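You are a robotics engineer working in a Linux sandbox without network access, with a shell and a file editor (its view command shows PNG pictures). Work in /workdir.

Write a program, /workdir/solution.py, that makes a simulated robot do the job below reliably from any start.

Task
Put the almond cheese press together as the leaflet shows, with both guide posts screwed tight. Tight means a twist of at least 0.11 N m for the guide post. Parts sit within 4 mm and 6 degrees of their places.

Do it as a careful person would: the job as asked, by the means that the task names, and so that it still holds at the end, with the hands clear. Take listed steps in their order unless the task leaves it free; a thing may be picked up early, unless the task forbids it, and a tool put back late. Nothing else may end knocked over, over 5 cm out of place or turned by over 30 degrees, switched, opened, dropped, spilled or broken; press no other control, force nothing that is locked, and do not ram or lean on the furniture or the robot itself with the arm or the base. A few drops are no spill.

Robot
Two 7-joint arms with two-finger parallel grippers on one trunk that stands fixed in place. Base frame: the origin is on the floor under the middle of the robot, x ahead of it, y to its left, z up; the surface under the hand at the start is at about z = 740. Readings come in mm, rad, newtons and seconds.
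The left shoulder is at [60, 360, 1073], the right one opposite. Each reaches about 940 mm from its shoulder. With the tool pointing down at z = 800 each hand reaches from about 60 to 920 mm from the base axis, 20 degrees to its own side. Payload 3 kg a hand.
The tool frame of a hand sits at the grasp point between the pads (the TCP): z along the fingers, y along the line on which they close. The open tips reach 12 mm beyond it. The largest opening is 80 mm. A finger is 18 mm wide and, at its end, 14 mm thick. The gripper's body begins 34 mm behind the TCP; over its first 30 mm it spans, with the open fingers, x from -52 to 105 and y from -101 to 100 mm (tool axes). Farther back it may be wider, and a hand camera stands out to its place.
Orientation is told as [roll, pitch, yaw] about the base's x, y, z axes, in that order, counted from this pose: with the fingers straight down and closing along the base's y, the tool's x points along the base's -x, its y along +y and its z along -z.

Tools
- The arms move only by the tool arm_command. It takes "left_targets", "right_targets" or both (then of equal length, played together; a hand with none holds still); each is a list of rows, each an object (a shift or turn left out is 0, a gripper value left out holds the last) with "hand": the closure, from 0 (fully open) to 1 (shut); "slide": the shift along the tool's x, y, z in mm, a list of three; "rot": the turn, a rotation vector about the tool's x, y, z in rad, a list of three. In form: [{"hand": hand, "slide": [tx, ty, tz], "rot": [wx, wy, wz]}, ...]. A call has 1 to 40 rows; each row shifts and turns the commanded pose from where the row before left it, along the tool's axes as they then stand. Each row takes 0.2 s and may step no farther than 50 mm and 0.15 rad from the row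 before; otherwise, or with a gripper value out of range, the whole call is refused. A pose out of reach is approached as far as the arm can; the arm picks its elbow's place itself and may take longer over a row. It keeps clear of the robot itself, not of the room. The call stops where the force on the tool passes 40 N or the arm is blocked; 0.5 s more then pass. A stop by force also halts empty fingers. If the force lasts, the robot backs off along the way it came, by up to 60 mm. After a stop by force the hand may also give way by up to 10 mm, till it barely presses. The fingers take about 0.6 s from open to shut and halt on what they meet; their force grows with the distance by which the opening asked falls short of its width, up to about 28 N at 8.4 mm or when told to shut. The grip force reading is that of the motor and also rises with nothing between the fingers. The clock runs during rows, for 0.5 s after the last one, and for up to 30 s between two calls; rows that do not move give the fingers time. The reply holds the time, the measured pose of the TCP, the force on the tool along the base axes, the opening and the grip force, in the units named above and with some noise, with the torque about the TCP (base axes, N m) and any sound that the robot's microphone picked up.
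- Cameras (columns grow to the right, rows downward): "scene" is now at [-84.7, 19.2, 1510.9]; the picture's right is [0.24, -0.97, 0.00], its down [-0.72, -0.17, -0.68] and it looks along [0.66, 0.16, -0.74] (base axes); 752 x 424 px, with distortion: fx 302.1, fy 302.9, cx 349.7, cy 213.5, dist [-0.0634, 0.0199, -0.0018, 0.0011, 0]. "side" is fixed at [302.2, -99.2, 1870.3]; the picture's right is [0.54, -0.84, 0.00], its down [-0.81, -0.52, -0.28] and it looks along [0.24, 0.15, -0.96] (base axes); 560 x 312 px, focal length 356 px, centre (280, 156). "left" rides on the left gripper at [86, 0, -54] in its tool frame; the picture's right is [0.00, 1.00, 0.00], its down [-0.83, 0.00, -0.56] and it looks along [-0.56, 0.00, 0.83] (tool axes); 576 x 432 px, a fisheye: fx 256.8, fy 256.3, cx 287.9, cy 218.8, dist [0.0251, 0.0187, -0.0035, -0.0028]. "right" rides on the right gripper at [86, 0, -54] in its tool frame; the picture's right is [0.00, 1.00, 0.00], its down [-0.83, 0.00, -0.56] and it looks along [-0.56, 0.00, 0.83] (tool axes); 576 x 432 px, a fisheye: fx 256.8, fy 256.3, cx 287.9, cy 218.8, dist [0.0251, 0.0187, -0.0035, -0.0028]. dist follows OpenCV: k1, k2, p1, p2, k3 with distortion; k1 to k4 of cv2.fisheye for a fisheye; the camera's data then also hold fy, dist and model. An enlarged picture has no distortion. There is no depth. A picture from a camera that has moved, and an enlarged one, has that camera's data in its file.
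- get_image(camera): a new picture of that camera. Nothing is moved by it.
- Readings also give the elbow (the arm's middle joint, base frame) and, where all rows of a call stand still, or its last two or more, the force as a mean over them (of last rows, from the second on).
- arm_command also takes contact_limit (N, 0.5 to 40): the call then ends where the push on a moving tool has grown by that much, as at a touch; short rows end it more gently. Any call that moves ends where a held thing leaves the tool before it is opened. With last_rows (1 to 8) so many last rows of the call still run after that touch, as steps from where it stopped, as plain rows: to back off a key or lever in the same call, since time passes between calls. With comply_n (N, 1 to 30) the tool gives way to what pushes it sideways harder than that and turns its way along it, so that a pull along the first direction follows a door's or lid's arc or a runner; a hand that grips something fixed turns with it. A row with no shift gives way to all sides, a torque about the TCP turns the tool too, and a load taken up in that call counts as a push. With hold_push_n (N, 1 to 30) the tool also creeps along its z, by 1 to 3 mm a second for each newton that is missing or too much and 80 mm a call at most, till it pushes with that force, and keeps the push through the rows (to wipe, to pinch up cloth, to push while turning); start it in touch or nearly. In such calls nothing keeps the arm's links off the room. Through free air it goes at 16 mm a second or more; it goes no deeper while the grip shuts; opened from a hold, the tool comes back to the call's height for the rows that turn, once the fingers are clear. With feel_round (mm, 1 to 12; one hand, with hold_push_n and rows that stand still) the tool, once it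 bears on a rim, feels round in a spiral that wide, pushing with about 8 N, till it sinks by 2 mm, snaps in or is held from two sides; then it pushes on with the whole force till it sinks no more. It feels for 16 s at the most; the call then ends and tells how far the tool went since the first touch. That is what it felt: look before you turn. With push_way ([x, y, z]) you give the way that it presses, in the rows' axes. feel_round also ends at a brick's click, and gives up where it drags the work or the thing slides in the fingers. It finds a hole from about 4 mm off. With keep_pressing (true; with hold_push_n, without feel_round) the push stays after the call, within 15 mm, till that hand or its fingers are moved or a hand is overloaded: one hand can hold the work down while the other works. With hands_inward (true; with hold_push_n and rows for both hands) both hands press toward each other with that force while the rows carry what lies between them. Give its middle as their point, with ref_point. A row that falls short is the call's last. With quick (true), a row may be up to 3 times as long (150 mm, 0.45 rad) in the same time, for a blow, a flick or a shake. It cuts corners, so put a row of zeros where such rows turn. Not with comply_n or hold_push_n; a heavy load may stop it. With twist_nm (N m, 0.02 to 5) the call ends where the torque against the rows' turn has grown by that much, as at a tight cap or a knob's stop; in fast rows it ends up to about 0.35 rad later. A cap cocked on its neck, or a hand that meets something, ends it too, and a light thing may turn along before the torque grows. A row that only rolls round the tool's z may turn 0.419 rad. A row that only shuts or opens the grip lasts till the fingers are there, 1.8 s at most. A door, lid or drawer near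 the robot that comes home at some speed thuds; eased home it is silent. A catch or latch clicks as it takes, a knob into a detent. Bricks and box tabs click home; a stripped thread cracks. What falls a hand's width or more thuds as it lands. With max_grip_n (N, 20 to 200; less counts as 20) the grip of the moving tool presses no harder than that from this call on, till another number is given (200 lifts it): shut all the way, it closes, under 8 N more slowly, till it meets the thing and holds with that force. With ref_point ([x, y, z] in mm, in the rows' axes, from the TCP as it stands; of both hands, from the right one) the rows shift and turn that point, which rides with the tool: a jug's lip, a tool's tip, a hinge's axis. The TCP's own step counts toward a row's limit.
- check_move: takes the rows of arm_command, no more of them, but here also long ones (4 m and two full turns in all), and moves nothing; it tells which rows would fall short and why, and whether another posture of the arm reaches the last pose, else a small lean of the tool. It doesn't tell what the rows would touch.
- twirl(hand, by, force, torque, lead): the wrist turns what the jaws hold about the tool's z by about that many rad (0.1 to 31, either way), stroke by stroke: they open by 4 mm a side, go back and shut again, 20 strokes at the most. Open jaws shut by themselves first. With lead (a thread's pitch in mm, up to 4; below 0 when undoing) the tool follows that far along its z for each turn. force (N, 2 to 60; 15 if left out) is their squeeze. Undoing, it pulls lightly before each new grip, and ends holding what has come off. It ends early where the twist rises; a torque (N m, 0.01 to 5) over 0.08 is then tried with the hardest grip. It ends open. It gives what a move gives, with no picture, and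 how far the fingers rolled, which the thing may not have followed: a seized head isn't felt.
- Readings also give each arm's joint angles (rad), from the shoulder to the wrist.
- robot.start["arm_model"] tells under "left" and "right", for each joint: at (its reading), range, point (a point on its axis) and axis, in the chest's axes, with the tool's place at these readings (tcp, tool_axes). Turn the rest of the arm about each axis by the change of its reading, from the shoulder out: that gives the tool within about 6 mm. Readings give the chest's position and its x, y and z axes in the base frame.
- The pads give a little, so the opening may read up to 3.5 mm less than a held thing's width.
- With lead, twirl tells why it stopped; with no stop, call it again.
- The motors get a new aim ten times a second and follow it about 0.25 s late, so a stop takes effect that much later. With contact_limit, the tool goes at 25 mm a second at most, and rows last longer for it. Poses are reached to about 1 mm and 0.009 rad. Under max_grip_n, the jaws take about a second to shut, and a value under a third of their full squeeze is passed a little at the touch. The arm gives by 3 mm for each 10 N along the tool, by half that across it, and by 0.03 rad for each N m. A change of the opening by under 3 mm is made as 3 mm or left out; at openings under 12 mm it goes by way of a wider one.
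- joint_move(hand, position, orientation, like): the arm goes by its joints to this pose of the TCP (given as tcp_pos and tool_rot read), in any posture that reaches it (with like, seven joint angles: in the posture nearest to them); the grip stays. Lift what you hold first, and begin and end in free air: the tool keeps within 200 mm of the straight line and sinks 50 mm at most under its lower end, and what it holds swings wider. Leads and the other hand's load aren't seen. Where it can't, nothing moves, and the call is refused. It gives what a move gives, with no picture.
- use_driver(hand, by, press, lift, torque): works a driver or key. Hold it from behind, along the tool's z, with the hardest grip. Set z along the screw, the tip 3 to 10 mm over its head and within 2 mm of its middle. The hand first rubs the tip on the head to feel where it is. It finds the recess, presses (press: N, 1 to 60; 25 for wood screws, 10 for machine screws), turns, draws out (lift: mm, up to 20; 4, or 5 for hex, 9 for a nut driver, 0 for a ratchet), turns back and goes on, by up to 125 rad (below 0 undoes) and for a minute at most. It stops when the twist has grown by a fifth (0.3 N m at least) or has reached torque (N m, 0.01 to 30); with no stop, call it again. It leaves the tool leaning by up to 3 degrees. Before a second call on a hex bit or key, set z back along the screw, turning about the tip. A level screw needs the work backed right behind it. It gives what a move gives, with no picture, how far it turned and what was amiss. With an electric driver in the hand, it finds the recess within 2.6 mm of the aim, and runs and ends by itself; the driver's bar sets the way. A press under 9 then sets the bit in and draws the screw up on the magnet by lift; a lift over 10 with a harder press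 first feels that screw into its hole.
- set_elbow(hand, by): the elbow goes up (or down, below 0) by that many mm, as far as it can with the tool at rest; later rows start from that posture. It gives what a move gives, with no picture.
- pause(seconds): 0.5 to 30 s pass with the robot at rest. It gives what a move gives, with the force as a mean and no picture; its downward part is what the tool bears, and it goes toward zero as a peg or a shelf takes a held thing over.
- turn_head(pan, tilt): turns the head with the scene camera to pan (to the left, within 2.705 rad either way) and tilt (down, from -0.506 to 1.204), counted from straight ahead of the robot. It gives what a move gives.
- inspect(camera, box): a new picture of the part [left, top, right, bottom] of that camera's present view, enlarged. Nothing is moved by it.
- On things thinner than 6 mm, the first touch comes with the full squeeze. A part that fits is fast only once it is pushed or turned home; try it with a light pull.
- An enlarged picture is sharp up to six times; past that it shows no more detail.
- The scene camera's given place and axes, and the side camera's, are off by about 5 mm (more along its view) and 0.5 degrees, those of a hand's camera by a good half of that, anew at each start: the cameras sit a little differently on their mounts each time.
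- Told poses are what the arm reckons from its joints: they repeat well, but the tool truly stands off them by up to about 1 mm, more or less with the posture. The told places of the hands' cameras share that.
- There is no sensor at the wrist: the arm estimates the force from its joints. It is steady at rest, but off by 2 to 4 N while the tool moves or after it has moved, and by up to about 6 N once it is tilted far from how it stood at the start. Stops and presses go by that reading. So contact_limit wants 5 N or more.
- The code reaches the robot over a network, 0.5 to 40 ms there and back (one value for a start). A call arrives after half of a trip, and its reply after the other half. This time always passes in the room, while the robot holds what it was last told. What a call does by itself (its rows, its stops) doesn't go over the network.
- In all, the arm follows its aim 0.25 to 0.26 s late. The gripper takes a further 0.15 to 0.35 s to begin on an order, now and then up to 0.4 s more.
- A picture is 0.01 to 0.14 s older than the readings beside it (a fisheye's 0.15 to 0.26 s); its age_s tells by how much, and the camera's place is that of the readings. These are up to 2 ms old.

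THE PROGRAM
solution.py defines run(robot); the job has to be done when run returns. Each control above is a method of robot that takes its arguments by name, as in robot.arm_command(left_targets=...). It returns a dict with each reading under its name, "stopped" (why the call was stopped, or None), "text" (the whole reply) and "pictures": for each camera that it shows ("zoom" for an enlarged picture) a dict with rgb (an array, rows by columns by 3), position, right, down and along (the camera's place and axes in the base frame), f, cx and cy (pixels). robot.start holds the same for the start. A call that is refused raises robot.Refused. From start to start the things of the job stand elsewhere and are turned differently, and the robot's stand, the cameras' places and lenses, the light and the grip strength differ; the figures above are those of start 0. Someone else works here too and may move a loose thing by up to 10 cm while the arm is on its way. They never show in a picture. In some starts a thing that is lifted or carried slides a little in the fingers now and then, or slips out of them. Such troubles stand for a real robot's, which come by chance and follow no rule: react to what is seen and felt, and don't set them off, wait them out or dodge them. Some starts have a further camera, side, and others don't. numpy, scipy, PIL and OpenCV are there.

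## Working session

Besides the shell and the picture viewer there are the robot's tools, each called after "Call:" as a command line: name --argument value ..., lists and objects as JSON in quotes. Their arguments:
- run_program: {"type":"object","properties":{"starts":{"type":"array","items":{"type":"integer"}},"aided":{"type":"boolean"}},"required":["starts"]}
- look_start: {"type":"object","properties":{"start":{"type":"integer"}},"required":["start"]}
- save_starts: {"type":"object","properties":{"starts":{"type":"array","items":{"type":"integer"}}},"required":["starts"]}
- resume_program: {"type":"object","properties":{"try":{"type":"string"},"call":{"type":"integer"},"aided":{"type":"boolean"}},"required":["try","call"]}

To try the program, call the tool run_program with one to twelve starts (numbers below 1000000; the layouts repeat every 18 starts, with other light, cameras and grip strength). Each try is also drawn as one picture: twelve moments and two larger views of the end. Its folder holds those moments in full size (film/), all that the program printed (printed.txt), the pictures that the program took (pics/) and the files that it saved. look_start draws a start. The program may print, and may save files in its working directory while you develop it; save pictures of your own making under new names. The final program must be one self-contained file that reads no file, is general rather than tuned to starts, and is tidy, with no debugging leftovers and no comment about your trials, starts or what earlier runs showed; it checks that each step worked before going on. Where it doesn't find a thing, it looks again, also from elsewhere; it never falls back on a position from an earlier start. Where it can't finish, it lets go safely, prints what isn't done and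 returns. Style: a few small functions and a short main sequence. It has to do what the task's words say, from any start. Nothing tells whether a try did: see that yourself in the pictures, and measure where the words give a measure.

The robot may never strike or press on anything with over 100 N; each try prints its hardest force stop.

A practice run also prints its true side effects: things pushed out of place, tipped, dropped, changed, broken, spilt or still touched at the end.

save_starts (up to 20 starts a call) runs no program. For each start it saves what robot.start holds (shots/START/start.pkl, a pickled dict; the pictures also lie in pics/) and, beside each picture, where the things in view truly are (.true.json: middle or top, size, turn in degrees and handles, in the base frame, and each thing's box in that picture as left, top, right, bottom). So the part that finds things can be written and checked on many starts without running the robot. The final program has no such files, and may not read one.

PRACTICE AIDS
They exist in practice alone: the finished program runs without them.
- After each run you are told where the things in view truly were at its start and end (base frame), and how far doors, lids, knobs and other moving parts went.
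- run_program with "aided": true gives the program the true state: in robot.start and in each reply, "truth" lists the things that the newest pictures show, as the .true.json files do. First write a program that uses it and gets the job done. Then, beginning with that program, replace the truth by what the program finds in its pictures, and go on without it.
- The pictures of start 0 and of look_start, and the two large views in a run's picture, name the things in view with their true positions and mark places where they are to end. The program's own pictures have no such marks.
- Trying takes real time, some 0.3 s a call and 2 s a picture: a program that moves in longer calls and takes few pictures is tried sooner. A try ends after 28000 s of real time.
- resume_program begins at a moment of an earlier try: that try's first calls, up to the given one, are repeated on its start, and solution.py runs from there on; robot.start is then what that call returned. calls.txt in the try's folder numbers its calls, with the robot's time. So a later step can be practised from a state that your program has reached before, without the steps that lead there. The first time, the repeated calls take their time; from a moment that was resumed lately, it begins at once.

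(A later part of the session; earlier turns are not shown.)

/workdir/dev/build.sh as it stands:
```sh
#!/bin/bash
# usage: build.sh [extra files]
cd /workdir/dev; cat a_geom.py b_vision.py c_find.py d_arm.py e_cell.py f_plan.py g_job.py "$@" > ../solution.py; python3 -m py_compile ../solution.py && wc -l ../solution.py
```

```bash
cd /workdir/dev; cat g_job.py
```

```text
# ---------------------------------------------------------------- handling

def glance(cell, arm, part):
    """From above a part: bring it and its neighbours up to date, or find that it has gone."""
    view = arm.look()
    for thing in cell.loose:
        if thing.kind != "leaflet" and thing.distance(part.T[None, :3, 3]) < 200:
            move = follow(view, [thing], cell.others(thing), 12)
            if move is not None:
                thing.T = move @ thing.T
            elif thing is part:
                cell.lose(part)
                raise Trouble(f"the {part.kind} is not where it was")
    move = follow(arm.look([part]), [part], cell.others(part), 3)
    if move is not None:
        part.T = move @ part.T


def check_hold(arm):
    """Make sure that the load is in the fingers, and find how it sits there."""
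    part = arm.load
    view = arm.look([part], 24)
    if not arm.holds():
        raise Trouble(f"the {part.kind} slipped out of the fingers")
    yaw = 0.01 * (part.kind not in ROUND)
    held = refine([view], [part], arm.T, [1, 1, 1, 0.002, 0.002, yaw], [], (1.5, 1.0, 0.7))[0]
    grid = grid_of((7.5, 1.5), 0, (15, 1.5), 0, (0.21, 0.015), 0)
    slid = search([view], [part], arm.T, grid[grid[:, 2] <= 0])
    slid = refine([view], shifted([part], slid), arm.T, [2, 1, 2, 0.005, 0.02, yaw], [], (1.5, 1.0, 0.7))[0] @ slid
    scores = [likeness(view, shifted([part], move), []) for move in (held, slid)]
    if max(scores) > 0.3:
        sank = scores[1] > scores[0] + 0.05 and (slid @ arm.T - arm.T)[2, 3] < 1
        part.T = (slid if sank else held) @ part.T
        arm.hold = inv(arm.T) @ part.T


def take(cell, part, way):
    arm, grasp = way.arm, way.grasp
    part.T = way.start
    arm.grip(grasp.width + SPARE)
    travel(cell, arm, lifted(part.T @ grasp.T, HOVER))
    glance(cell, arm, part)
    goal = part.T @ grasp.T
    arm.way = way._replace(start=part.T)
    arm.move(lifted(goal, HOVER), 1.5)
    arm.lower(goal)
    if arm.T[2, 3] < goal[2, 3] + 3:
        arm.grip(0)
    if not arm.holds():
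        cell.lose(part)
        raise Trouble(f"the fingers did not close on the {part.kind}")
    x, _, z = (inv(arm.T) @ goal)[:3, 3]
    arm.load, arm.hold = part, pose(x, 0, z) @ inv(grasp.T)
    if arm.go(lifted(arm.T, 30), 8.0):
        raise Trouble(f"the {part.kind} did not come up")
    check_hold(arm)


def bring_down(arm, end, depth):
    """Lower the load from depth above the pose end till it touches; returns how high it then is."""
    arm.move(lifted(end @ inv(arm.hold), depth + 14), 1.5)
    arm.go(arm.aim(lifted(end, depth + 4)), 4.0)
    arm.lower(arm.aim(lifted(end, -6)))
    return arm.load.T[2, 3] - end[2, 3]


def release(arm):
    arm.load = None
    arm.grip(arm.way.grasp.width + SPARE)
    arm.way = None
    arm.move(lifted(arm.T, HOVER))


def set_down(cell, arm, end):
    part, depth = arm.load, 14 * (arm.load.kind == "post")
    travel(cell, arm, lifted(end @ inv(arm.hold), depth + 25))
    check_hold(arm)
    if bring_down(arm, end, depth) > 5 or not arm.holds():
        raise Trouble(f"the {part.kind} did not come down in its spot")
    release(arm)
    part.T = end
    glance(cell, arm, part)


def topple(cell, part):
    """Push a flat part that stands on its edge over onto its foot, with the shut fingers."""
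    height, thickness, points = part.solids[0].width, part.solids[0].high, cell.obstacles(part)
    options = []
    for side, arm in itertools.product((-1, 1) if part.kind in REVERSIBLE else (-1,), cell.arms):
        x, y, _ = side * part.T[:3, 2]
        frame = pose(*(part.T @ pose(z=thickness / 2))[:2, 3], TABLE, np.arctan2(y, x))
        fallen = part.at(frame @ pose((thickness + height) / 2, yaw=np.pi / 2))
        cost, start = stance(arm, "bar", frame @ pose(-thickness / 2 - 17, 0, height + 4), SHUT, points)
        push = pose(*(14 + height / 2) * frame[:3, 0])
        options.append((cost + max(0, 20 - fallen.distance(points).min()), arm, start, push, fallen))
    cost, arm, start, push, fallen = min(options, key=lambda option: option[0])
    if start is None:
        raise Trouble(f"no hand can get at the {part.kind}")
    arm.grip(0)
    travel(cell, arm, lifted(start, HOVER))
    arm.lower(start)
    arm.lower(push @ arm.T)
    arm.move(lifted(arm.T, HOVER))
    cell.lose(part, fallen.T)
    survey(cell)


def set_aside(cell, part, slot):
    """Make the next move that brings a part nearer to being fitted."""
    if part.kind not in LYING and lean(part.T) > 1.2:
        return topple(cell, part)
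    for thing, spots in interim_moves(cell, part, slot):
        if way := plan(cell, thing, thing.T, spots, False):
            take(cell, thing, way)
            return set_down(cell, way.arm, way.end)
    raise Trouble(f"no hand can get at the {part.kind}")


def let_go(cell, arm):
    """Lower whatever is still between the fingers till it rests, and draw the open hand up."""
    if arm.load:
        if arm.opening > 1.2:
            arm.lower(lifted(arm.T, TABLE - 5 - arm.load.bottom()))
        cell.lose(arm.load, arm.way.start, arm.way.end)
    release(arm)


def free_hands(cell):
    """Put back what a hand still holds, or else let it go where it is."""
    for arm in cell.arms:
        if arm.load:
            arm.command([{}])
            if arm.holds():
                with suppress(Trouble):
                    set_down(cell, arm, arm.way.start)
        if arm.way:
            let_go(cell, arm)


def persist(cell, action, *arguments):
    """Try an action till it works, freeing the hands and looking round after each failure."""
    for arm in cell.arms:
        arm.failures = []
    for _ in range(8):
        try:
            free_hands(cell)
            for arm in cell.arms:
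                if abs(arm.joints[2]) > 1.1:
                    park(cell, arm)
            if cell.press and not cell.surveyed:
                survey(cell)
            return action(cell, *arguments)
        except Trouble as trouble:
            print(f"Setback: {trouble}.")
            cell.surveyed = False
            for arm in cell.arms:
                arm.failures.append(arm.target)
    raise Trouble("the setbacks did not end")


def withdraw(cell):
    """Free the hands and take them aside."""
    try:
        free_hands(cell)
        for arm in cell.arms:
            park(cell, arm)
    except Trouble as trouble:
        print(f"A hand may not be clear: {trouble}.")


# ---------------------------------------------------------------- the press

THREAD, PITCH, TIGHT = 5.0, 1.25, 0.19
# For each part: what carries it, how high its place is on that, and how far it sinks in on the way there.
Seat = namedtuple("Seat", "support height depth")
SEATS = {"post": Seat("base", 26 + THREAD, 8), "tray": Seat("base", 26, 5), "mould": Seat("tray", 4, 20),
         "follower": Seat("mould", 4, 51), "board": Seat("base", 109, 86), "weight": Seat("board", 16, 26),
         "bar": Seat("base", 177, 18)}
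# The leaflet's order, with each part's place along the press.
STEPS = [("post", 100), ("post", -100), ("tray", 0), ("mould", 38), ("mould", -38), ("follower", 38),
         ("follower", -38), ("board", 0), ("weight", 48), ("weight", -48), ("bar", 0)]


def slot_of(cell, kind, x):
    """The pose in which a part belongs, x along the press, and the things that guide it there."""
    base, seat = cell.press[0], SEATS[kind]
    target = carry(base.T, np.array([x, 0, 0]))[:2]
    support = min((t for t in cell.press if t.kind == seat.support), key=lambda t: norm(t.xy - target))
    guides = [t for t in cell.press if t.kind == "post"] if kind in ("board", "bar") else [support]
    return support.T @ pose(x * (kind != "follower"), 0, seat.height), guides


def in_place(part, slot):
    off = inv(slot) @ part.T
    return (norm(off[:2, 3]) < 3.5 and -THREAD - 2 < off[2, 3] < 3.5 and lean(off) < 0.06
            and (part.kind in ROUND or abs(off[1, 0]) < 0.06))


def track_press(cell, arm):
    """Follow the press in the hand's wide view; returns how it has moved."""
    move = follow(arm.look(), cell.press, cell.loose, 30, 0.15)
    if move is None:
        raise Trouble("the press is not where it was")
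    move_press(cell, move)
    return move


def sight(cell, way, guides, height):
    """Measure the guides with the empty hand that high over the way's end; returns how they have moved."""
    way.arm.grip(way.grasp.width + SPARE)
    travel(cell, way.arm, lifted(way.end @ way.grasp.T, height))
    rough = track_press(cell, way.arm)
    fine = follow(way.arm.look(guides), guides, cell.others(*guides), 3, 0.015)
    return rough if fine is None else fine @ rough


def check_seat(cell, arm, part, end):
    """Make sure in the hand's camera that the part sits in its place."""
    part.T, others = end, cell.others(part)
    view = arm.look([part], 24)
    rough = search([view], [part], end, grid_of((6, 1.5), (6, 1.5), (6, 1.5), 0, 0, 0), others)
    fine = refine([view], shifted([part], rough), end, [2, 2, 2, 0.02, 0.02, 0.02], others)[0]
    seen = part.at(fine @ rough @ end)
    if likeness(view, [seen], others) < 0.3 or not in_place(seen, end):
        cell.lose(part)
        raise Trouble(f"the {part.kind} is not seen in its place")


def coax(arm, end):
    """Help a load that has stopped short: press on it and, if it does not give, feel round for the way in."""
    stuck = arm.T[2, 3]
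    arm.press()
    check_hold(arm)
    if arm.T[2, 3] > stuck - 2 and arm.load.T[2, 3] > end[2, 3] + 2:
        arm.press(feel_round=3)
    arm.lower(arm.aim(lifted(end, -6)))
    check_hold(arm)


def insert(cell, arm, end):
    """Lower the load into its place, measuring it anew each time it won't go home."""
    part, seat = arm.load, SEATS[arm.load.kind]
    travel(cell, arm, lifted(end @ inv(arm.hold), seat.depth + 25))
    for _ in range(3):
        check_hold(arm)
        if bring_down(arm, end, seat.depth) > 2:
            coax(arm, end)
        if -4 < part.T[2, 3] - end[2, 3] < 2.5 and arm.holds():
            release(arm)
            return check_seat(cell, arm, part, end)
        arm.go(lifted(arm.T, end[2, 3] + seat.depth + 25 - part.T[2, 3]), 6.0)
    raise Trouble(f"the {part.kind} does not go home")


def nearest(cell, kind, slot):
    return min((t for t in cell.loose if t.kind == kind), key=lambda t: norm(t.xy - slot[:2, 3]))


def prepare(cell, kind, x, later=False):
    """Move the next part of a kind till a hand can fit it: (the part, the way to do so)."""
    for _ in range(4):
        slot = slot_of(cell, kind, x)[0]
        part = nearest(cell, kind, slot)
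        way = plan(cell, part, part.T, [(0, slot)], True, later)
        if way and not (later and part.T[2, 3] > TABLE + 2):
            return part, way
        set_aside(cell, part, slot)
    raise Trouble(f"no hand can fit the {kind}")


def screw(cell, post, x):
    """Turn a post that stands on its stud till it is down and tight."""
    way = plan(cell, post, post.T, [(0, post.T)], True)
    if not way:
        raise Trouble("no hand can get at the post")
    arm, goal = way.arm, sight(cell, way, [post], HOVER) @ way.end @ way.grasp.T
    arm.way = way
    arm.move(lifted(goal, HOVER), 1.5)
    arm.lower(goal)
    stopped = None
    for _ in range(6):
        if not stopped and arm.call("twirl", hand=arm.side, by=30, force=20, torque=0.07, lead=PITCH):
            stopped = arm.call("twirl", hand=arm.side, by=0.3, force=60, torque=TIGHT, lead=PITCH)
    release(arm)
    post.T = lifted(slot_of(cell, "post", x)[0], -THREAD)
    track_press(cell, arm)
    check_seat(cell, arm, post, post.T)
    if "torque asked" not in (stopped or ""):
        raise Trouble("the post is not tight")


def fit(cell, kind, x):
    """Put a part of a kind in its place, x along the press, unless one is there."""
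    slot = slot_of(cell, kind, x)[0]
    part = next((t for t in cell.others() if t.kind == kind and in_place(t, slot)), None)
    if not part:
        part, way = prepare(cell, kind, x)
        height = 25 + SEATS[kind].depth * (kind in ("board", "bar"))
        end = sight(cell, way, slot_of(cell, kind, x)[1], height) @ way.end
        take(cell, part, way._replace(end=end))
        insert(cell, way.arm, end)
    if part in cell.loose:
        cell.loose.remove(part)
        cell.press.append(part)
    if kind == "post":
        screw(cell, part, x)


def run(robot):
    cell, steps = Cell(robot), list(STEPS)
    try:
        persist(cell, calibrate)
        for kind in ("board", "bar"):
            with suppress(Trouble):
                persist(cell, prepare, kind, 0, True)
        while steps:
            persist(cell, fit, *steps[0])
            steps.pop(0)
        persist(cell, survey)
        print("The press is together.")
    except Trouble as trouble:
        print(f"Stopped: {trouble}. Not done: {', '.join(kind for kind, _ in steps) or 'the last check'}.")
    withdraw(cell)
```

```bash
cd /workdir/dev; ./build.sh z_dev.py z_cfg.py; nproc; free -g; ls ../runs | tail -30; cat lg.sh ev.sh t_stat.py
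```

```text
1573 ../solution.py
2
               total        used        free      shared  buff/cache   available
Mem:               3           0           3           0           0           3
Swap:              0           0           0
014_start103
014_start104
014_start105
014_start106
014_start107
014_start108
014_start109
014_start110
014_start111
015_start101
015_start107
016_start101
016_start102
016_start105
016_start107
016_start111
017_start0
018_start106
019_start102
019_start103
019_start104
019_start105
019_start107
019_start109
019_start110
019_start111
019_start112
019_start113
019_start114
019_start115
#!/bin/bash
# usage: lg.sh folder  -> compact log
grep -v "get_image\|inspect\|TEXT stops so far" $1/log.txt | sed 's/^ *//; s/arm_c //; s/{.contact_limit.: 7}/CL/; s/stopped in row/stop/; s/TRUE //; s/ 0.000 0.000)/)/g; s/ -0.000 0.000)/)/g; s/{.hand.*lead.: 1.25}//; s/<<run_path>.View object at 0x[0-9a-f]*>//g' | cut -c1-${2:-200}
#!/bin/bash
# usage: ev.sh folder before after [nth range]
grep -v "get_image\|inspect" $1/log.txt | sed 's/^ *//; s/arm_c //; s/{.contact_limit.: 7}/CL/; s/stopped in row/stop/; s/TRUE //' | awk -v B=$2 -v A=$3 '{l[NR]=$0} /!! TROUBLE/{ if(!(l[NR-1] ~ /!! TROUBLE/) && !(l[NR-1] ~ /^hold/ && l[NR-2] ~ /!! TROUBLE/)) t[++n]=NR} END{for(i=1;i<=n;i++) if(i>='${4:-1}' && i<='${5:-99}'){print "-----",i; for(k=t[i]-B;k<=t[i]+A;k++) print substr(l[k],1,215)}}'
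import sys, re, numpy as np, collections
np.set_printoptions(precision=1, suppress=True, linewidth=200)
for d in sys.argv[1:]:
    L = [l.strip() for l in open(d + '/log.txt')]
    holds = collections.defaultdict(list); side = None; sights = []; downs = []
    for i, l in enumerate(L):
        if l.startswith('> check_hold'): side = l.split()[-1]
        if l.startswith('hold') and l.split()[1] in ('post', 'mould', 'follower', 'weight'):
            holds[side].append([float(x) for x in l.split('[')[1].split()[:3]])
        if l.startswith('> sight'):
            kind = re.search(r'\) (\w+)\(', l.split('))')[1] and ') ' + l.split(')) ')[1]).group(1); arm = l.split()[3][0]
            fits = []
            for m in L[i + 1:]:
                if m.startswith('>'): break
                if m.startswith('fit') and 'err' in m: fits.append(m)
            if len(fits) > 1: sights.append('%s:%s%s' % (arm, kind[:2], np.array([float(x) for x in fits[1].split('err [')[1].rstrip(']').split()])))
        if l.startswith('= bring_down'): downs.append(float(l.split()[-1]))
    print(d, [l for l in L if l.startswith('corr')][0][5:].replace("'", '')[:110])
    print('   hold', {k: np.median(v, 0) for k, v in holds.items()}, 'downs', np.round(downs).astype(int)[:30])
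    print('   ', ' '.join(sights[:13]))
```

Call:
run_program --starts '[103,112,115,116,117,118,119,120,121,122,123,124]' --aided true

```text
start 103: the program ran to its end; ended at 1019 s after 545 calls; force stops 0; side effects: none; picture: runs/020_start103/film.png
truly, at the start (base frame, mm): press base middle [703.0, 150.0, 759.0], turned -90.0 degrees; drip tray middle [539.0, 352.0, 752.0], turned -167.0 degrees; cheese mould middle [564.0, -194.0, 767.0], turned 85.0 degrees; follower middle [781.0, -119.0, 777.0], turned 52.0 degrees; iron weight middle [684.0, -229.0, 755.0], turned 139.0 degrees; cheese mould middle [665.0, -63.0, 767.0], turned -129.0 degrees; follower middle [524.0, 12.0, 777.0], turned -120.0 degrees; iron weight middle [898.0, -173.0, 755.0], turned 117.0 degrees; pressing board middle [812.0, 122.0, 761.0], turned -85.0 degrees; tie bar middle [495.0, 169.0, 748.0], turned -52.0 degrees; guide post middle [803.0, 385.0, 838.0], turned -94.0 degrees; guide post middle [799.0, 321.0, 838.0], turned -94.0 degrees; carrying knob middle [683.0, 580.0, 792.0], turned -90.0 degrees; teal stick lid middle [601.0, 680.0, 804.0], turned 0.0 degrees; yellow stick lid middle [643.0, 680.0, 804.0], turned 0.0 degrees; peg block middle [801.0, 353.0, 754.0], turned -94.0 degrees
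truly, at the end (base frame, mm): press base middle [703.0, 150.0, 759.0], turned -90.0 degrees; drip tray middle [703.0, 149.0, 778.0], turned 90.0 degrees; cheese mould middle [703.0, 188.0, 797.0], turned 115.0 degrees; follower middle [704.0, 109.0, 811.0], turned 81.0 degrees; iron weight middle [703.0, 101.0, 880.0], turned 169.0 degrees; cheese mould middle [704.0, 110.0, 797.0], turned -100.0 degrees; follower middle [703.0, 189.0, 811.0], turned -105.0 degrees; iron weight middle [703.0, 197.0, 880.0], turned 11.0 degrees; pressing board middle [703.0, 149.0, 870.0], turned -90.0 degrees; tie bar middle [703.0, 150.0, 924.0], turned -91.0 degrees; guide post middle [702.0, 50.0, 851.0], turned -118.0 degrees; guide post middle [703.0, 250.0, 851.0], turned -90.0 degrees; teal stick lid middle [601.0, 680.0, 804.0], turned 0.0 degrees; yellow stick lid middle [643.0, 680.0, 804.0], turned 0.0 degrees
The press is together.
real 1629 s cpu 71 s

start 112: the program ran to its end; ended at 897 s after 496 calls; force stops 0; side effects: none; picture: runs/020_start112/film.png
truly, at the start (base frame, mm): press base middle [666.0, 174.0, 759.0], turned -95.0 degrees; drip tray middle [474.0, 454.0, 752.0], turned -64.0 degrees; cheese mould middle [619.0, -160.0, 767.0], turned -107.0 degrees; follower middle [766.0, -209.0, 777.0], turned 34.0 degrees; iron weight middle [438.0, 6.0, 755.0], turned -90.0 degrees; cheese mould middle [617.0, -9.0, 767.0], turned 100.0 degrees; follower middle [520.0, -24.0, 777.0], turned -44.0 degrees; iron weight middle [764.0, -60.0, 755.0], turned 62.0 degrees; pressing board middle [773.0, 150.0, 761.0], turned -90.0 degrees; tie bar middle [446.0, 147.0, 748.0], turned -17.0 degrees; guide post middle [696.0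, 452.0, 838.0], turned -91.0 degrees; guide post middle [695.0, 388.0, 838.0], turned -91.0 degrees; peg block middle [696.0, 420.0, 754.0], turned -91.0 degrees; carrying knob middle [633.0, 580.0, 792.0], turned -90.0 degrees
truly, at the end (base frame, mm): press base middle [665.0, 174.0, 759.0], turned -95.0 degrees; drip tray middle [665.0, 173.0, 778.0], turned -95.0 degrees; cheese mould middle [667.0, 211.0, 797.0], turned -82.0 degrees; follower middle [661.0, 134.0, 811.0], turned 22.0 degrees; iron weight middle [670.0, 222.0, 880.0], turned -95.0 degrees; cheese mould middle [661.0, 134.0, 797.0], turned -160.0 degrees; follower middle [667.0, 212.0, 811.0], turned -18.0 degrees; iron weight middle [662.0, 127.0, 880.0], turned 87.0 degrees; pressing board middle [666.0, 174.0, 870.0], turned 85.0 degrees; tie bar middle [664.0, 174.0, 924.0], turned -95.0 degrees; guide post middle [656.0, 74.0, 851.0], turned -122.0 degrees; guide post middle [673.0, 273.0, 851.0], turned -79.0 degrees; teal stick lid middle [551.0, 680.0, 804.0], turned 0.0 degrees; yellow stick lid middle [593.0, 680.0, 804.0], turned 0.0 degrees; pink stick lid middle [636.0, 680.0, 804.0], turned 0.0 degrees; carrying knob middle [633.0, 580.0, 792.0], turned -90.0 degrees
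The press is together.
real 1516 s cpu 65 s

start 115: the program ran to its end; ended at 1347 s after 734 calls; force stops 0; side effects: none; picture: runs/020_start115/film.png
truly, at the start (base frame, mm): press base middle [766.0, 173.0, 759.0], turned -90.0 degrees; drip tray middle [567.0, 250.0, 752.0], turned -9.0 degrees; cheese mould middle [767.0, -30.0, 767.0], turned -98.0 degrees; follower middle [910.0, -116.0, 777.0], turned -2.0 degrees; iron weight middle [806.0, -198.0, 755.0], turned -34.0 degrees; cheese mould middle [693.0, -121.0, 767.0], turned -21.0 degrees; follower middle [498.0, -196.0, 777.0], turned 104.0 degrees; iron weight middle [707.0, -233.0, 755.0], turned -1.0 degrees; pressing board middle [875.0, 187.0, 761.0], turned -91.0 degrees; tie bar middle [572.0, 42.0, 748.0], turned 70.0 degrees; guide post middle [785.0, 429.0, 838.0], turned -101.0 degrees; guide post middle [772.0, 366.0, 838.0], turned -101.0 degrees; peg block middle [779.0, 397.0, 754.0], turned -101.0 degrees
truly, at the end (base frame, mm): press base middle [762.0, 172.0, 759.0], turned -91.0 degrees; drip tray middle [763.0, 171.0, 778.0], turned -91.0 degrees; cheese mould middle [762.0, 134.0, 797.0], turned -100.0 degrees; follower middle [762.0, 209.0, 811.0], turned 54.0 degrees; iron weight middle [762.0, 125.0, 880.0], turned 161.0 degrees; cheese mould middle [762.0, 209.0, 797.0], turned 67.0 degrees; follower middle [762.0, 134.0, 811.0], turned -107.0 degrees; iron weight middle [762.0, 221.0, 880.0], turned 28.0 degrees; pressing board middle [762.0, 172.0, 870.0], turned 90.0 degrees; tie bar middle [763.0, 172.0, 924.0], turned 89.0 degrees; guide post middle [761.0, 72.0, 851.0], turned -147.0 degrees; guide post middle [764.0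, 272.0, 851.0], turned -74.0 degrees; teal stick lid middle [651.0, 680.0, 804.0], turned 0.0 degrees
Setback: the post slipped out of the fingers.
Setback: the tray did not come up.
Setback: the right hand was stopped: stopped in row 3 (right hand): the held thing left the tool; the commanded pose is now the measured one.
The press is together.
real 2129 s cpu 168 s

start 116: the program ran to its end; ended at 879 s after 506 calls; force stops 0; side effects: none; picture: runs/020_start116/film.png
truly, at the start (base frame, mm): press base middle [661.0, 38.0, 759.0], turned -90.0 degrees; drip tray middle [510.0, 358.0, 752.0], turned 31.0 degrees; cheese mould middle [529.0, -153.0, 767.0], turned -43.0 degrees; follower middle [802.0, -227.0, 777.0], turned -75.0 degrees; iron weight middle [648.0, -218.0, 755.0], turned 64.0 degrees; cheese mould middle [557.0, -285.0, 767.0], turned 0.0 degrees; follower middle [886.0, -311.0, 777.0], turned 17.0 degrees; iron weight middle [669.0, -310.0, 755.0], turned -105.0 degrees; pressing board middle [765.0, 60.0, 761.0], turned -88.0 degrees; tie bar middle [442.0, 125.0, 748.0], turned 8.0 degrees; guide post middle [744.0, 299.0, 838.0], turned -128.0 degrees; guide post middle [705.0, 248.0, 838.0], turned -128.0 degrees; peg block middle [724.0, 274.0, 754.0], turned -128.0 degrees; cheese press leaflet middle [930.0, 83.0, 873.0], turned -89.0 degrees; carrying knob middle [633.0, 480.0, 792.0], turned -90.0 degrees
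truly, at the end (base frame, mm): press base middle [662.0, 36.0, 759.0], turned -90.0 degrees; drip tray middle [663.0, 36.0, 778.0], turned -90.0 degrees; cheese mould middle [663.0, -2.0, 797.0], turned -73.0 degrees; follower middle [664.0, 75.0, 811.0], turned 0.0 degrees; iron weight middle [662.0, 84.0, 880.0], turned -57.0 degrees; cheese mould middle [664.0, 74.0, 797.0], turned -16.0 degrees; follower middle [663.0, -2.0, 811.0], turned -104.0 degrees; iron weight middle [662.0, -12.0, 880.0], turned -61.0 degrees; pressing board middle [662.0, 36.0, 870.0], turned -90.0 degrees; tie bar middle [662.0, 36.0, 924.0], turned -91.0 degrees; guide post middle [661.0, -64.0, 851.0], turned -147.0 degrees; guide post middle [662.0, 136.0, 851.0], turned -89.0 degrees; teal stick lid middle [551.0, 580.0, 804.0], turned 0.0 degrees; yellow stick lid middle [593.0, 580.0, 804.0], turned 0.0 degrees; pink stick lid middle [636.0, 580.0, 804.0], turned 0.0 degrees
The press is together.
real 1469 s cpu 64 s

start 117: the program ran to its end; ended at 2004 s after 1104 calls; force stops 0; side effects: none; picture: runs/020_start117/film.png
truly, at the start (base frame, mm): press base middle [647.0, 180.0, 759.0], turned -90.0 degrees; drip tray middle [632.0, 434.0, 752.0], turned -84.0 degrees; cheese mould middle [722.0, -37.0, 767.0], turned 175.0 degrees; follower middle [450.0, 255.0, 777.0], turned 37.0 degrees; iron weight middle [617.0, -20.0, 755.0], turned 153.0 degrees; cheese mould middle [798.0, -153.0, 767.0], turned 151.0 degrees; follower middle [662.0, -119.0, 777.0], turned 68.0 degrees; iron weight middle [442.0, 76.0, 755.0], turned -15.0 degrees; pressing board middle [791.0, 217.0, 761.0], turned -88.0 degrees; tie bar middle [550.0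, 208.0, 748.0], turned -93.0 degrees; guide post middle [745.0, 465.0, 838.0], turned -89.0 degrees; guide post middle [746.0, 401.0, 838.0], turned -89.0 degrees; carrying knob middle [633.0, 630.0, 792.0], turned -90.0 degrees; peg block middle [746.0, 433.0, 754.0], turned -89.0 degrees
truly, at the end (base frame, mm): press base middle [641.0, 179.0, 759.0], turned -92.0 degrees; drip tray middle [642.0, 178.0, 778.0], turned -92.0 degrees; cheese mould middle [642.0, 140.0, 797.0], turned -130.0 degrees; follower middle [643.0, 216.0, 811.0], turned 35.0 degrees; iron weight middle [617.0, -20.0, 755.0], turned 153.0 degrees; cheese mould middle [643.0, 216.0, 797.0], turned 149.0 degrees; follower middle [666.0, -120.0, 777.0], turned 70.0 degrees; iron weight middle [442.0, 76.0, 755.0], turned -15.0 degrees; pressing board middle [476.0, -150.0, 761.0], turned -90.0 degrees; tie bar middle [350.0, -100.0, 748.0], turned -90.0 degrees; guide post middle [638.0, 79.0, 851.0], turned -136.0 degrees; guide post middle [645.0, 279.0, 851.0], turned -91.0 degrees; teal stick lid middle [550.0, 730.0, 804.0], turned 0.0 degrees; yellow stick lid middle [593.0, 730.0, 804.0], turned 0.0 degrees; pink stick lid middle [636.0, 730.0, 804.0], turned 0.0 degrees; carrying knob middle [633.0, 630.0, 792.0], turned -90.0 degrees
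Setback: the right hand was stopped: stopped in row 6 (right hand): the held thing left the tool; the commanded pose is now the measured one.
Setback: the follower does not go home.
Setback: the follower does not go home.
Setback: the follower does not go home.
Setback: the follower does not go home.
Setback: the follower does not go home.
Setback: the follower does not go home.
Setback: the follower does not go home.
Setback: the follower does not go home.
Stopped: the setbacks did not end. Not done: follower, board, weight, weight, bar.
real 3535 s cpu 120 s

start 118: the program ran to its end; ended at 973 s after 495 calls; force stops 0; side effects: none; picture: runs/020_start118/film.png
truly, at the start (base frame, mm): press base middle [656.0, 162.0, 759.0], turned -90.0 degrees; drip tray middle [557.0, 451.0, 752.0], turned -177.0 degrees; cheese mould middle [409.0, -59.0, 767.0], turned 179.0 degrees; follower middle [846.0, -136.0, 777.0], turned -13.0 degrees; iron weight middle [724.0, -95.0, 755.0], turned 127.0 degrees; cheese mould middle [560.0, -187.0, 767.0], turned 142.0 degrees; follower middle [699.0, -216.0, 777.0], turned -155.0 degrees; iron weight middle [633.0, -71.0, 755.0], turned 176.0 degrees; pressing board middle [763.0, 190.0, 761.0], turned 88.0 degrees; tie bar middle [421.0, 209.0, 748.0], turned 103.0 degrees; guide post middle [747.0, 443.0, 838.0], turned -95.0 degrees; guide post middle [741.0, 380.0, 838.0], turned -95.0 degrees; peg block middle [744.0, 411.0, 754.0], turned -95.0 degrees; carrying knob middle [633.0, 580.0, 792.0], turned -90.0 degrees; cheese press leaflet middle [924.0, 137.0, 873.0], turned -92.0 degrees; teal stick lid middle [551.0, 680.0, 804.0], turned 0.0 degrees
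truly, at the end (base frame, mm): press base middle [654.0, 160.0, 759.0], turned -91.0 degrees; drip tray middle [654.0, 160.0, 778.0], turned 89.0 degrees; cheese mould middle [654.0, 121.0, 797.0], turned -136.0 degrees; follower middle [655.0, 199.0, 811.0], turned 1.0 degrees; iron weight middle [655.0, 208.0, 880.0], turned -128.0 degrees; cheese mould middle [655.0, 198.0, 797.0], turned 171.0 degrees; follower middle [655.0, 121.0, 811.0], turned -155.0 degrees; iron weight middle [654.0, 112.0, 880.0], turned -126.0 degrees; pressing board middle [655.0, 160.0, 870.0], turned 89.0 degrees; tie bar middle [655.0, 160.0, 924.0], turned 89.0 degrees; guide post middle [653.0, 60.0, 851.0], turned -133.0 degrees; guide post middle [655.0, 260.0, 851.0], turned -91.0 degrees; teal stick lid middle [551.0, 680.0, 804.0], turned 0.0 degrees; yellow stick lid middle [593.0, 680.0, 804.0], turned 0.0 degrees; pink stick lid middle [636.0, 680.0, 804.0], turned 0.0 degrees; carrying knob middle [633.0, 580.0, 792.0], turned -90.0 degrees
The press is together.
real 1532 s cpu 65 s

start 119: the program ran to its end; ended at 1061 s after 549 calls; force stops 0; side effects: none; picture: runs/020_start119/film.png
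truly, at the start (base frame, mm): press base middle [709.0, 90.0, 759.0], turned -87.0 degrees; drip tray middle [541.0, 311.0, 752.0], turned 148.0 degrees; cheese mould middle [750.0, -302.0, 767.0], turned -87.0 degrees; follower middle [582.0, -131.0, 777.0], turned -86.0 degrees; iron weight middle [769.0, -105.0, 755.0], turned -85.0 degrees; cheese mould middle [546.0, -302.0, 767.0], turned -6.0 degrees; follower middle [459.0, 84.0, 777.0], turned -147.0 degrees; iron weight middle [832.0, -193.0, 755.0], turned -160.0 degrees; pressing board middle [832.0, 101.0, 761.0], turned -96.0 degrees; tie bar middle [588.0, 78.0, 748.0], turned -91.0 degrees; guide post middle [784.0, 356.0, 838.0], turned -61.0 degrees; guide post middle [815.0, 300.0, 838.0], turned -61.0 degrees; carrying knob middle [683.0, 530.0, 792.0], turned -90.0 degrees; teal stick lid middle [600.0, 630.0, 804.0], turned 0.0 degrees; peg block middle [799.0, 328.0, 754.0], turned -61.0 degrees; yellow stick lid middle [643.0, 630.0, 804.0], turned 0.0 degrees
truly, at the end (base frame, mm): press base middle [709.0, 88.0, 759.0], turned -88.0 degrees; drip tray middle [710.0, 88.0, 778.0], turned 92.0 degrees; cheese mould middle [712.0, 50.0, 797.0], turned 5.0 degrees; follower middle [711.0, 50.0, 811.0], turned -104.0 degrees; iron weight middle [711.0, 41.0, 880.0], turned -68.0 degrees; cheese mould middle [708.0, 125.0, 797.0], turned -4.0 degrees; follower middle [708.0, 124.0, 811.0], turned -130.0 degrees; iron weight middle [707.0, 137.0, 880.0], turned -157.0 degrees; pressing board middle [709.0, 89.0, 870.0], turned -87.0 degrees; tie bar middle [710.0, 88.0, 924.0], turned -88.0 degrees; guide post middle [714.0, -12.0, 851.0], turned -83.0 degrees; guide post middle [705.0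, 188.0, 851.0], turned -72.0 degrees; teal stick lid middle [600.0, 630.0, 804.0], turned 0.0 degrees; yellow stick lid middle [643.0, 630.0, 804.0], turned 0.0 degrees
The press is together.
real 1650 s cpu 67 s

start 120: the program ran to its end; ended at 957 s after 545 calls; force stops 0; side effects: none; picture: runs/020_start120/film.png
truly, at the start (base frame, mm): press base middle [704.0, 109.0, 759.0], turned -88.0 degrees; drip tray middle [537.0, 383.0, 752.0], turned 65.0 degrees; cheese mould middle [598.0, -141.0, 767.0], turned -140.0 degrees; follower middle [515.0, 92.0, 777.0], turned -87.0 degrees; iron weight middle [729.0, -213.0, 755.0], turned -79.0 degrees; cheese mould middle [525.0, -284.0, 767.0], turned -32.0 degrees; follower middle [756.0, -120.0, 777.0], turned 141.0 degrees; iron weight middle [810.0, -320.0, 755.0], turned 124.0 degrees; pressing board middle [819.0, 117.0, 761.0], turned -91.0 degrees; tie bar middle [607.0, 50.0, 748.0], turned -90.0 degrees; guide post middle [754.0, 353.0, 838.0], turned -83.0 degrees; guide post middle [761.0, 289.0, 838.0], turned -83.0 degrees; peg block middle [758.0, 321.0, 754.0], turned -83.0 degrees; carrying knob middle [683.0, 530.0, 792.0], turned -90.0 degrees
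truly, at the end (base frame, mm): press base middle [701.0, 108.0, 759.0], turned -89.0 degrees; drip tray middle [700.0, 109.0, 778.0], turned 91.0 degrees; cheese mould middle [700.0, 72.0, 797.0], turned -93.0 degrees; follower middle [698.0, 149.0, 811.0], turned -71.0 degrees; iron weight middle [702.0, 60.0, 880.0], turned -62.0 degrees; cheese mould middle [699.0, 148.0, 797.0], turned 134.0 degrees; follower middle [700.0, 73.0, 811.0], turned 141.0 degrees; iron weight middle [700.0, 156.0, 880.0], turned 124.0 degrees; pressing board middle [701.0, 108.0, 870.0], turned -89.0 degrees; tie bar middle [700.0, 109.0, 924.0], turned -89.0 degrees; guide post middle [702.0, 8.0, 851.0], turned -105.0 degrees; guide post middle [700.0, 208.0, 851.0], turned -90.0 degrees; teal stick lid middle [600.0, 630.0, 804.0], turned 0.0 degrees; yellow stick lid middle [643.0, 630.0, 804.0], turned 0.0 degrees
The press is together.
real 1513 s cpu 66 s

start 121: the program ran to its end; ended at 1069 s after 599 calls; force stops 0; side effects: none; picture: runs/020_start121/film.png
truly, at the start (base frame, mm): press base middle [703.0, 150.0, 759.0], turned -90.0 degrees; drip tray middle [539.0, 352.0, 752.0], turned -167.0 degrees; cheese mould middle [564.0, -193.0, 767.0], turned 85.0 degrees; follower middle [781.0, -119.0, 777.0], turned 52.0 degrees; iron weight middle [684.0, -229.0, 755.0], turned 139.0 degrees; cheese mould middle [665.0, -62.0, 767.0], turned -129.0 degrees; follower middle [524.0, 12.0, 777.0], turned -120.0 degrees; iron weight middle [898.0, -172.0, 755.0], turned 117.0 degrees; pressing board middle [812.0, 122.0, 761.0], turned -85.0 degrees; tie bar middle [495.0, 169.0, 748.0], turned -52.0 degrees; guide post middle [803.0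, 385.0, 838.0], turned -94.0 degrees; guide post middle [799.0, 321.0, 838.0], turned -94.0 degrees
truly, at the end (base frame, mm): press base middle [702.0, 150.0, 759.0], turned -90.0 degrees; drip tray middle [703.0, 149.0, 778.0], turned 90.0 degrees; cheese mould middle [703.0, 187.0, 797.0], turned 115.0 degrees; follower middle [703.0, 111.0, 811.0], turned 83.0 degrees; iron weight middle [703.0, 103.0, 880.0], turned 154.0 degrees; cheese mould middle [703.0, 111.0, 797.0], turned -129.0 degrees; follower middle [703.0, 187.0, 811.0], turned -99.0 degrees; iron weight middle [705.0, 199.0, 880.0], turned -31.0 degrees; pressing board middle [704.0, 151.0, 870.0], turned -90.0 degrees; tie bar middle [702.0, 150.0, 924.0], turned -90.0 degrees; guide post middle [702.0, 50.0, 851.0], turned -117.0 degrees; guide post middle [703.0, 250.0, 851.0], turned -90.0 degrees; teal stick lid middle [600.0, 680.0, 804.0], turned 0.0 degrees; yellow stick lid middle [643.0, 680.0, 804.0], turned 0.0 degrees
Setback: the mould did not come up.
Setback: the right hand was stopped: stopped in row 6 (right hand): the held thing left the tool; the commanded pose is now the measured one.
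The press is together.
real 1643 s cpu 95 s

start 122: the program ran to its end; ended at 1025 s after 615 calls; force stops 0; side effects: none; picture: runs/020_start122/film.png
truly, at the start (base frame, mm): press base middle [703.0, 168.0, 759.0], turned -91.0 degrees; drip tray middle [570.0, 399.0, 752.0], turned 101.0 degrees; cheese mould middle [532.0, 11.0, 767.0], turned -30.0 degrees; follower middle [432.0, -2.0, 777.0], turned 106.0 degrees; iron weight middle [785.0, -162.0, 755.0], turned 98.0 degrees; cheese mould middle [662.0, -95.0, 767.0], turned -62.0 degrees; follower middle [600.0, -237.0, 777.0], turned 14.0 degrees; iron weight middle [911.0, -208.0, 755.0], turned -125.0 degrees; pressing board middle [826.0, 91.0, 761.0], turned -95.0 degrees; tie bar middle [499.0, 201.0, 748.0], turned -31.0 degrees; guide post middle [798.0, 442.0, 838.0], turned -65.0 degrees; guide post middle [826.0, 384.0, 838.0], turned -65.0 degrees; carrying knob middle [683.0, 580.0, 792.0], turned -90.0 degrees
truly, at the end (base frame, mm): press base middle [701.0, 167.0, 759.0], turned -91.0 degrees; drip tray middle [702.0, 167.0, 778.0], turned 89.0 degrees; cheese mould middle [701.0, 128.0, 797.0], turned -31.0 degrees; follower middle [701.0, 207.0, 811.0], turned 135.0 degrees; iron weight middle [701.0, 119.0, 880.0], turned 126.0 degrees; cheese mould middle [701.0, 206.0, 797.0], turned -47.0 degrees; follower middle [702.0, 128.0, 811.0], turned -142.0 degrees; iron weight middle [703.0, 215.0, 880.0], turned 113.0 degrees; pressing board middle [702.0, 167.0, 870.0], turned -91.0 degrees; tie bar middle [702.0, 167.0, 924.0], turned -91.0 degrees; guide post middle [699.0, 67.0, 851.0], turned -104.0 degrees; guide post middle [704.0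, 267.0, 851.0], turned -75.0 degrees; teal stick lid middle [600.0, 680.0, 804.0], turned 0.0 degrees; yellow stick lid middle [643.0, 680.0, 804.0], turned 0.0 degrees
Setback: the left hand was stopped: stopped in row 5 (left hand): the held thing left the tool; the commanded pose is now the measured one.
The press is together.
real 1623 s cpu 94 s

start 123: the program ran to its end; ended at 1025 s after 568 calls; force stops 0; side effects: none; picture: runs/020_start123/film.png
truly, at the start (base frame, mm): press base middle [700.0, 162.0, 759.0], turned -94.0 degrees; drip tray middle [562.0, 421.0, 752.0], turned 38.0 degrees; cheese mould middle [708.0, -77.0, 767.0], turned -151.0 degrees; follower middle [545.0, -117.0, 777.0], turned 74.0 degrees; iron weight middle [824.0, -214.0, 755.0], turned 42.0 degrees; cheese mould middle [579.0, -13.0, 767.0], turned -10.0 degrees; follower middle [650.0, -258.0, 777.0], turned -67.0 degrees; iron weight middle [816.0, -77.0, 755.0], turned -43.0 degrees; pressing board middle [810.0, 119.0, 761.0], turned -91.0 degrees; tie bar middle [487.0, 153.0, 748.0], turned -107.0 degrees; guide post middle [783.0, 421.0, 838.0], turned -97.0 degrees; guide post middle [776.0, 357.0, 838.0], turned -97.0 degrees; peg block middle [780.0, 389.0, 754.0], turned -97.0 degrees; carrying knob middle [683.0, 580.0, 792.0], turned -90.0 degrees
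truly, at the end (base frame, mm): press base middle [697.0, 162.0, 759.0], turned -95.0 degrees; drip tray middle [697.0, 161.0, 778.0], turned -96.0 degrees; cheese mould middle [701.0, 199.0, 797.0], turned -37.0 degrees; follower middle [701.0, 199.0, 811.0], turned 99.0 degrees; iron weight middle [702.0, 209.0, 880.0], turned 51.0 degrees; cheese mould middle [693.0, 123.0, 797.0], turned 30.0 degrees; follower middle [694.0, 123.0, 811.0], turned 23.0 degrees; iron weight middle [694.0, 113.0, 880.0], turned -4.0 degrees; pressing board middle [697.0, 162.0, 870.0], turned -95.0 degrees; tie bar middle [697.0, 162.0, 924.0], turned -95.0 degrees; guide post middle [687.0, 63.0, 851.0], turned -125.0 degrees; guide post middle [706.0, 262.0, 851.0], turned -81.0 degrees; teal stick lid middle [601.0, 680.0, 804.0], turned 0.0 degrees; yellow stick lid middle [643.0, 680.0, 804.0], turned 0.0 degrees
Setback: the fingers did not close on the follower.
The press is together.
real 1604 s cpu 79 s

start 124: the program ran to its end; ended at 1029 s after 532 calls; force stops 0; side effects: none; picture: runs/020_start124/film.png
truly, at the start (base frame, mm): press base middle [658.0, 206.0, 759.0], turned -94.0 degrees; drip tray middle [407.0, 390.0, 752.0], turned -98.0 degrees; cheese mould middle [645.0, 11.0, 767.0], turned -53.0 degrees; follower middle [394.0, 76.0, 777.0], turned 148.0 degrees; iron weight middle [582.0, -226.0, 755.0], turned -26.0 degrees; cheese mould middle [869.0, -180.0, 767.0], turned 90.0 degrees; follower middle [827.0, -55.0, 777.0], turned 171.0 degrees; iron weight middle [694.0, -86.0, 755.0], turned -60.0 degrees; pressing board middle [789.0, 224.0, 761.0], turned -91.0 degrees; tie bar middle [421.0, 182.0, 748.0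], turned 8.0 degrees; guide post middle [667.0, 501.0, 838.0], turned -115.0 degrees; guide post middle [640.0, 443.0, 838.0], turned -115.0 degrees; peg block middle [654.0, 472.0, 754.0], turned -115.0 degrees; carrying knob middle [633.0, 630.0, 792.0], turned -90.0 degrees
truly, at the end (base frame, mm): press base middle [658.0, 204.0, 759.0], turned -94.0 degrees; drip tray middle [658.0, 204.0, 778.0], turned -94.0 degrees; cheese mould middle [655.0, 166.0, 797.0], turned 48.0 degrees; follower middle [661.0, 241.0, 811.0], turned 174.0 degrees; iron weight middle [662.0, 252.0, 880.0], turned 104.0 degrees; cheese mould middle [661.0, 241.0, 797.0], turned 175.0 degrees; follower middle [655.0, 166.0, 811.0], turned 108.0 degrees; iron weight middle [656.0, 157.0, 880.0], turned -49.0 degrees; pressing board middle [659.0, 204.0, 870.0], turned -94.0 degrees; tie bar middle [659.0, 205.0, 924.0], turned -95.0 degrees; guide post middle [650.0, 105.0, 851.0], turned -153.0 degrees; guide post middle [666.0, 304.0, 851.0], turned -79.0 degrees; teal stick lid middle [550.0, 730.0, 804.0], turned 0.0 degrees; yellow stick lid middle [593.0, 730.0, 804.0], turned 0.0 degrees; pink stick lid middle [636.0, 730.0, 804.0], turned 0.0 degrees; carrying knob middle [633.0, 630.0, 792.0], turned -90.0 degrees
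The press is together.
real 1572 s cpu 67 s
```

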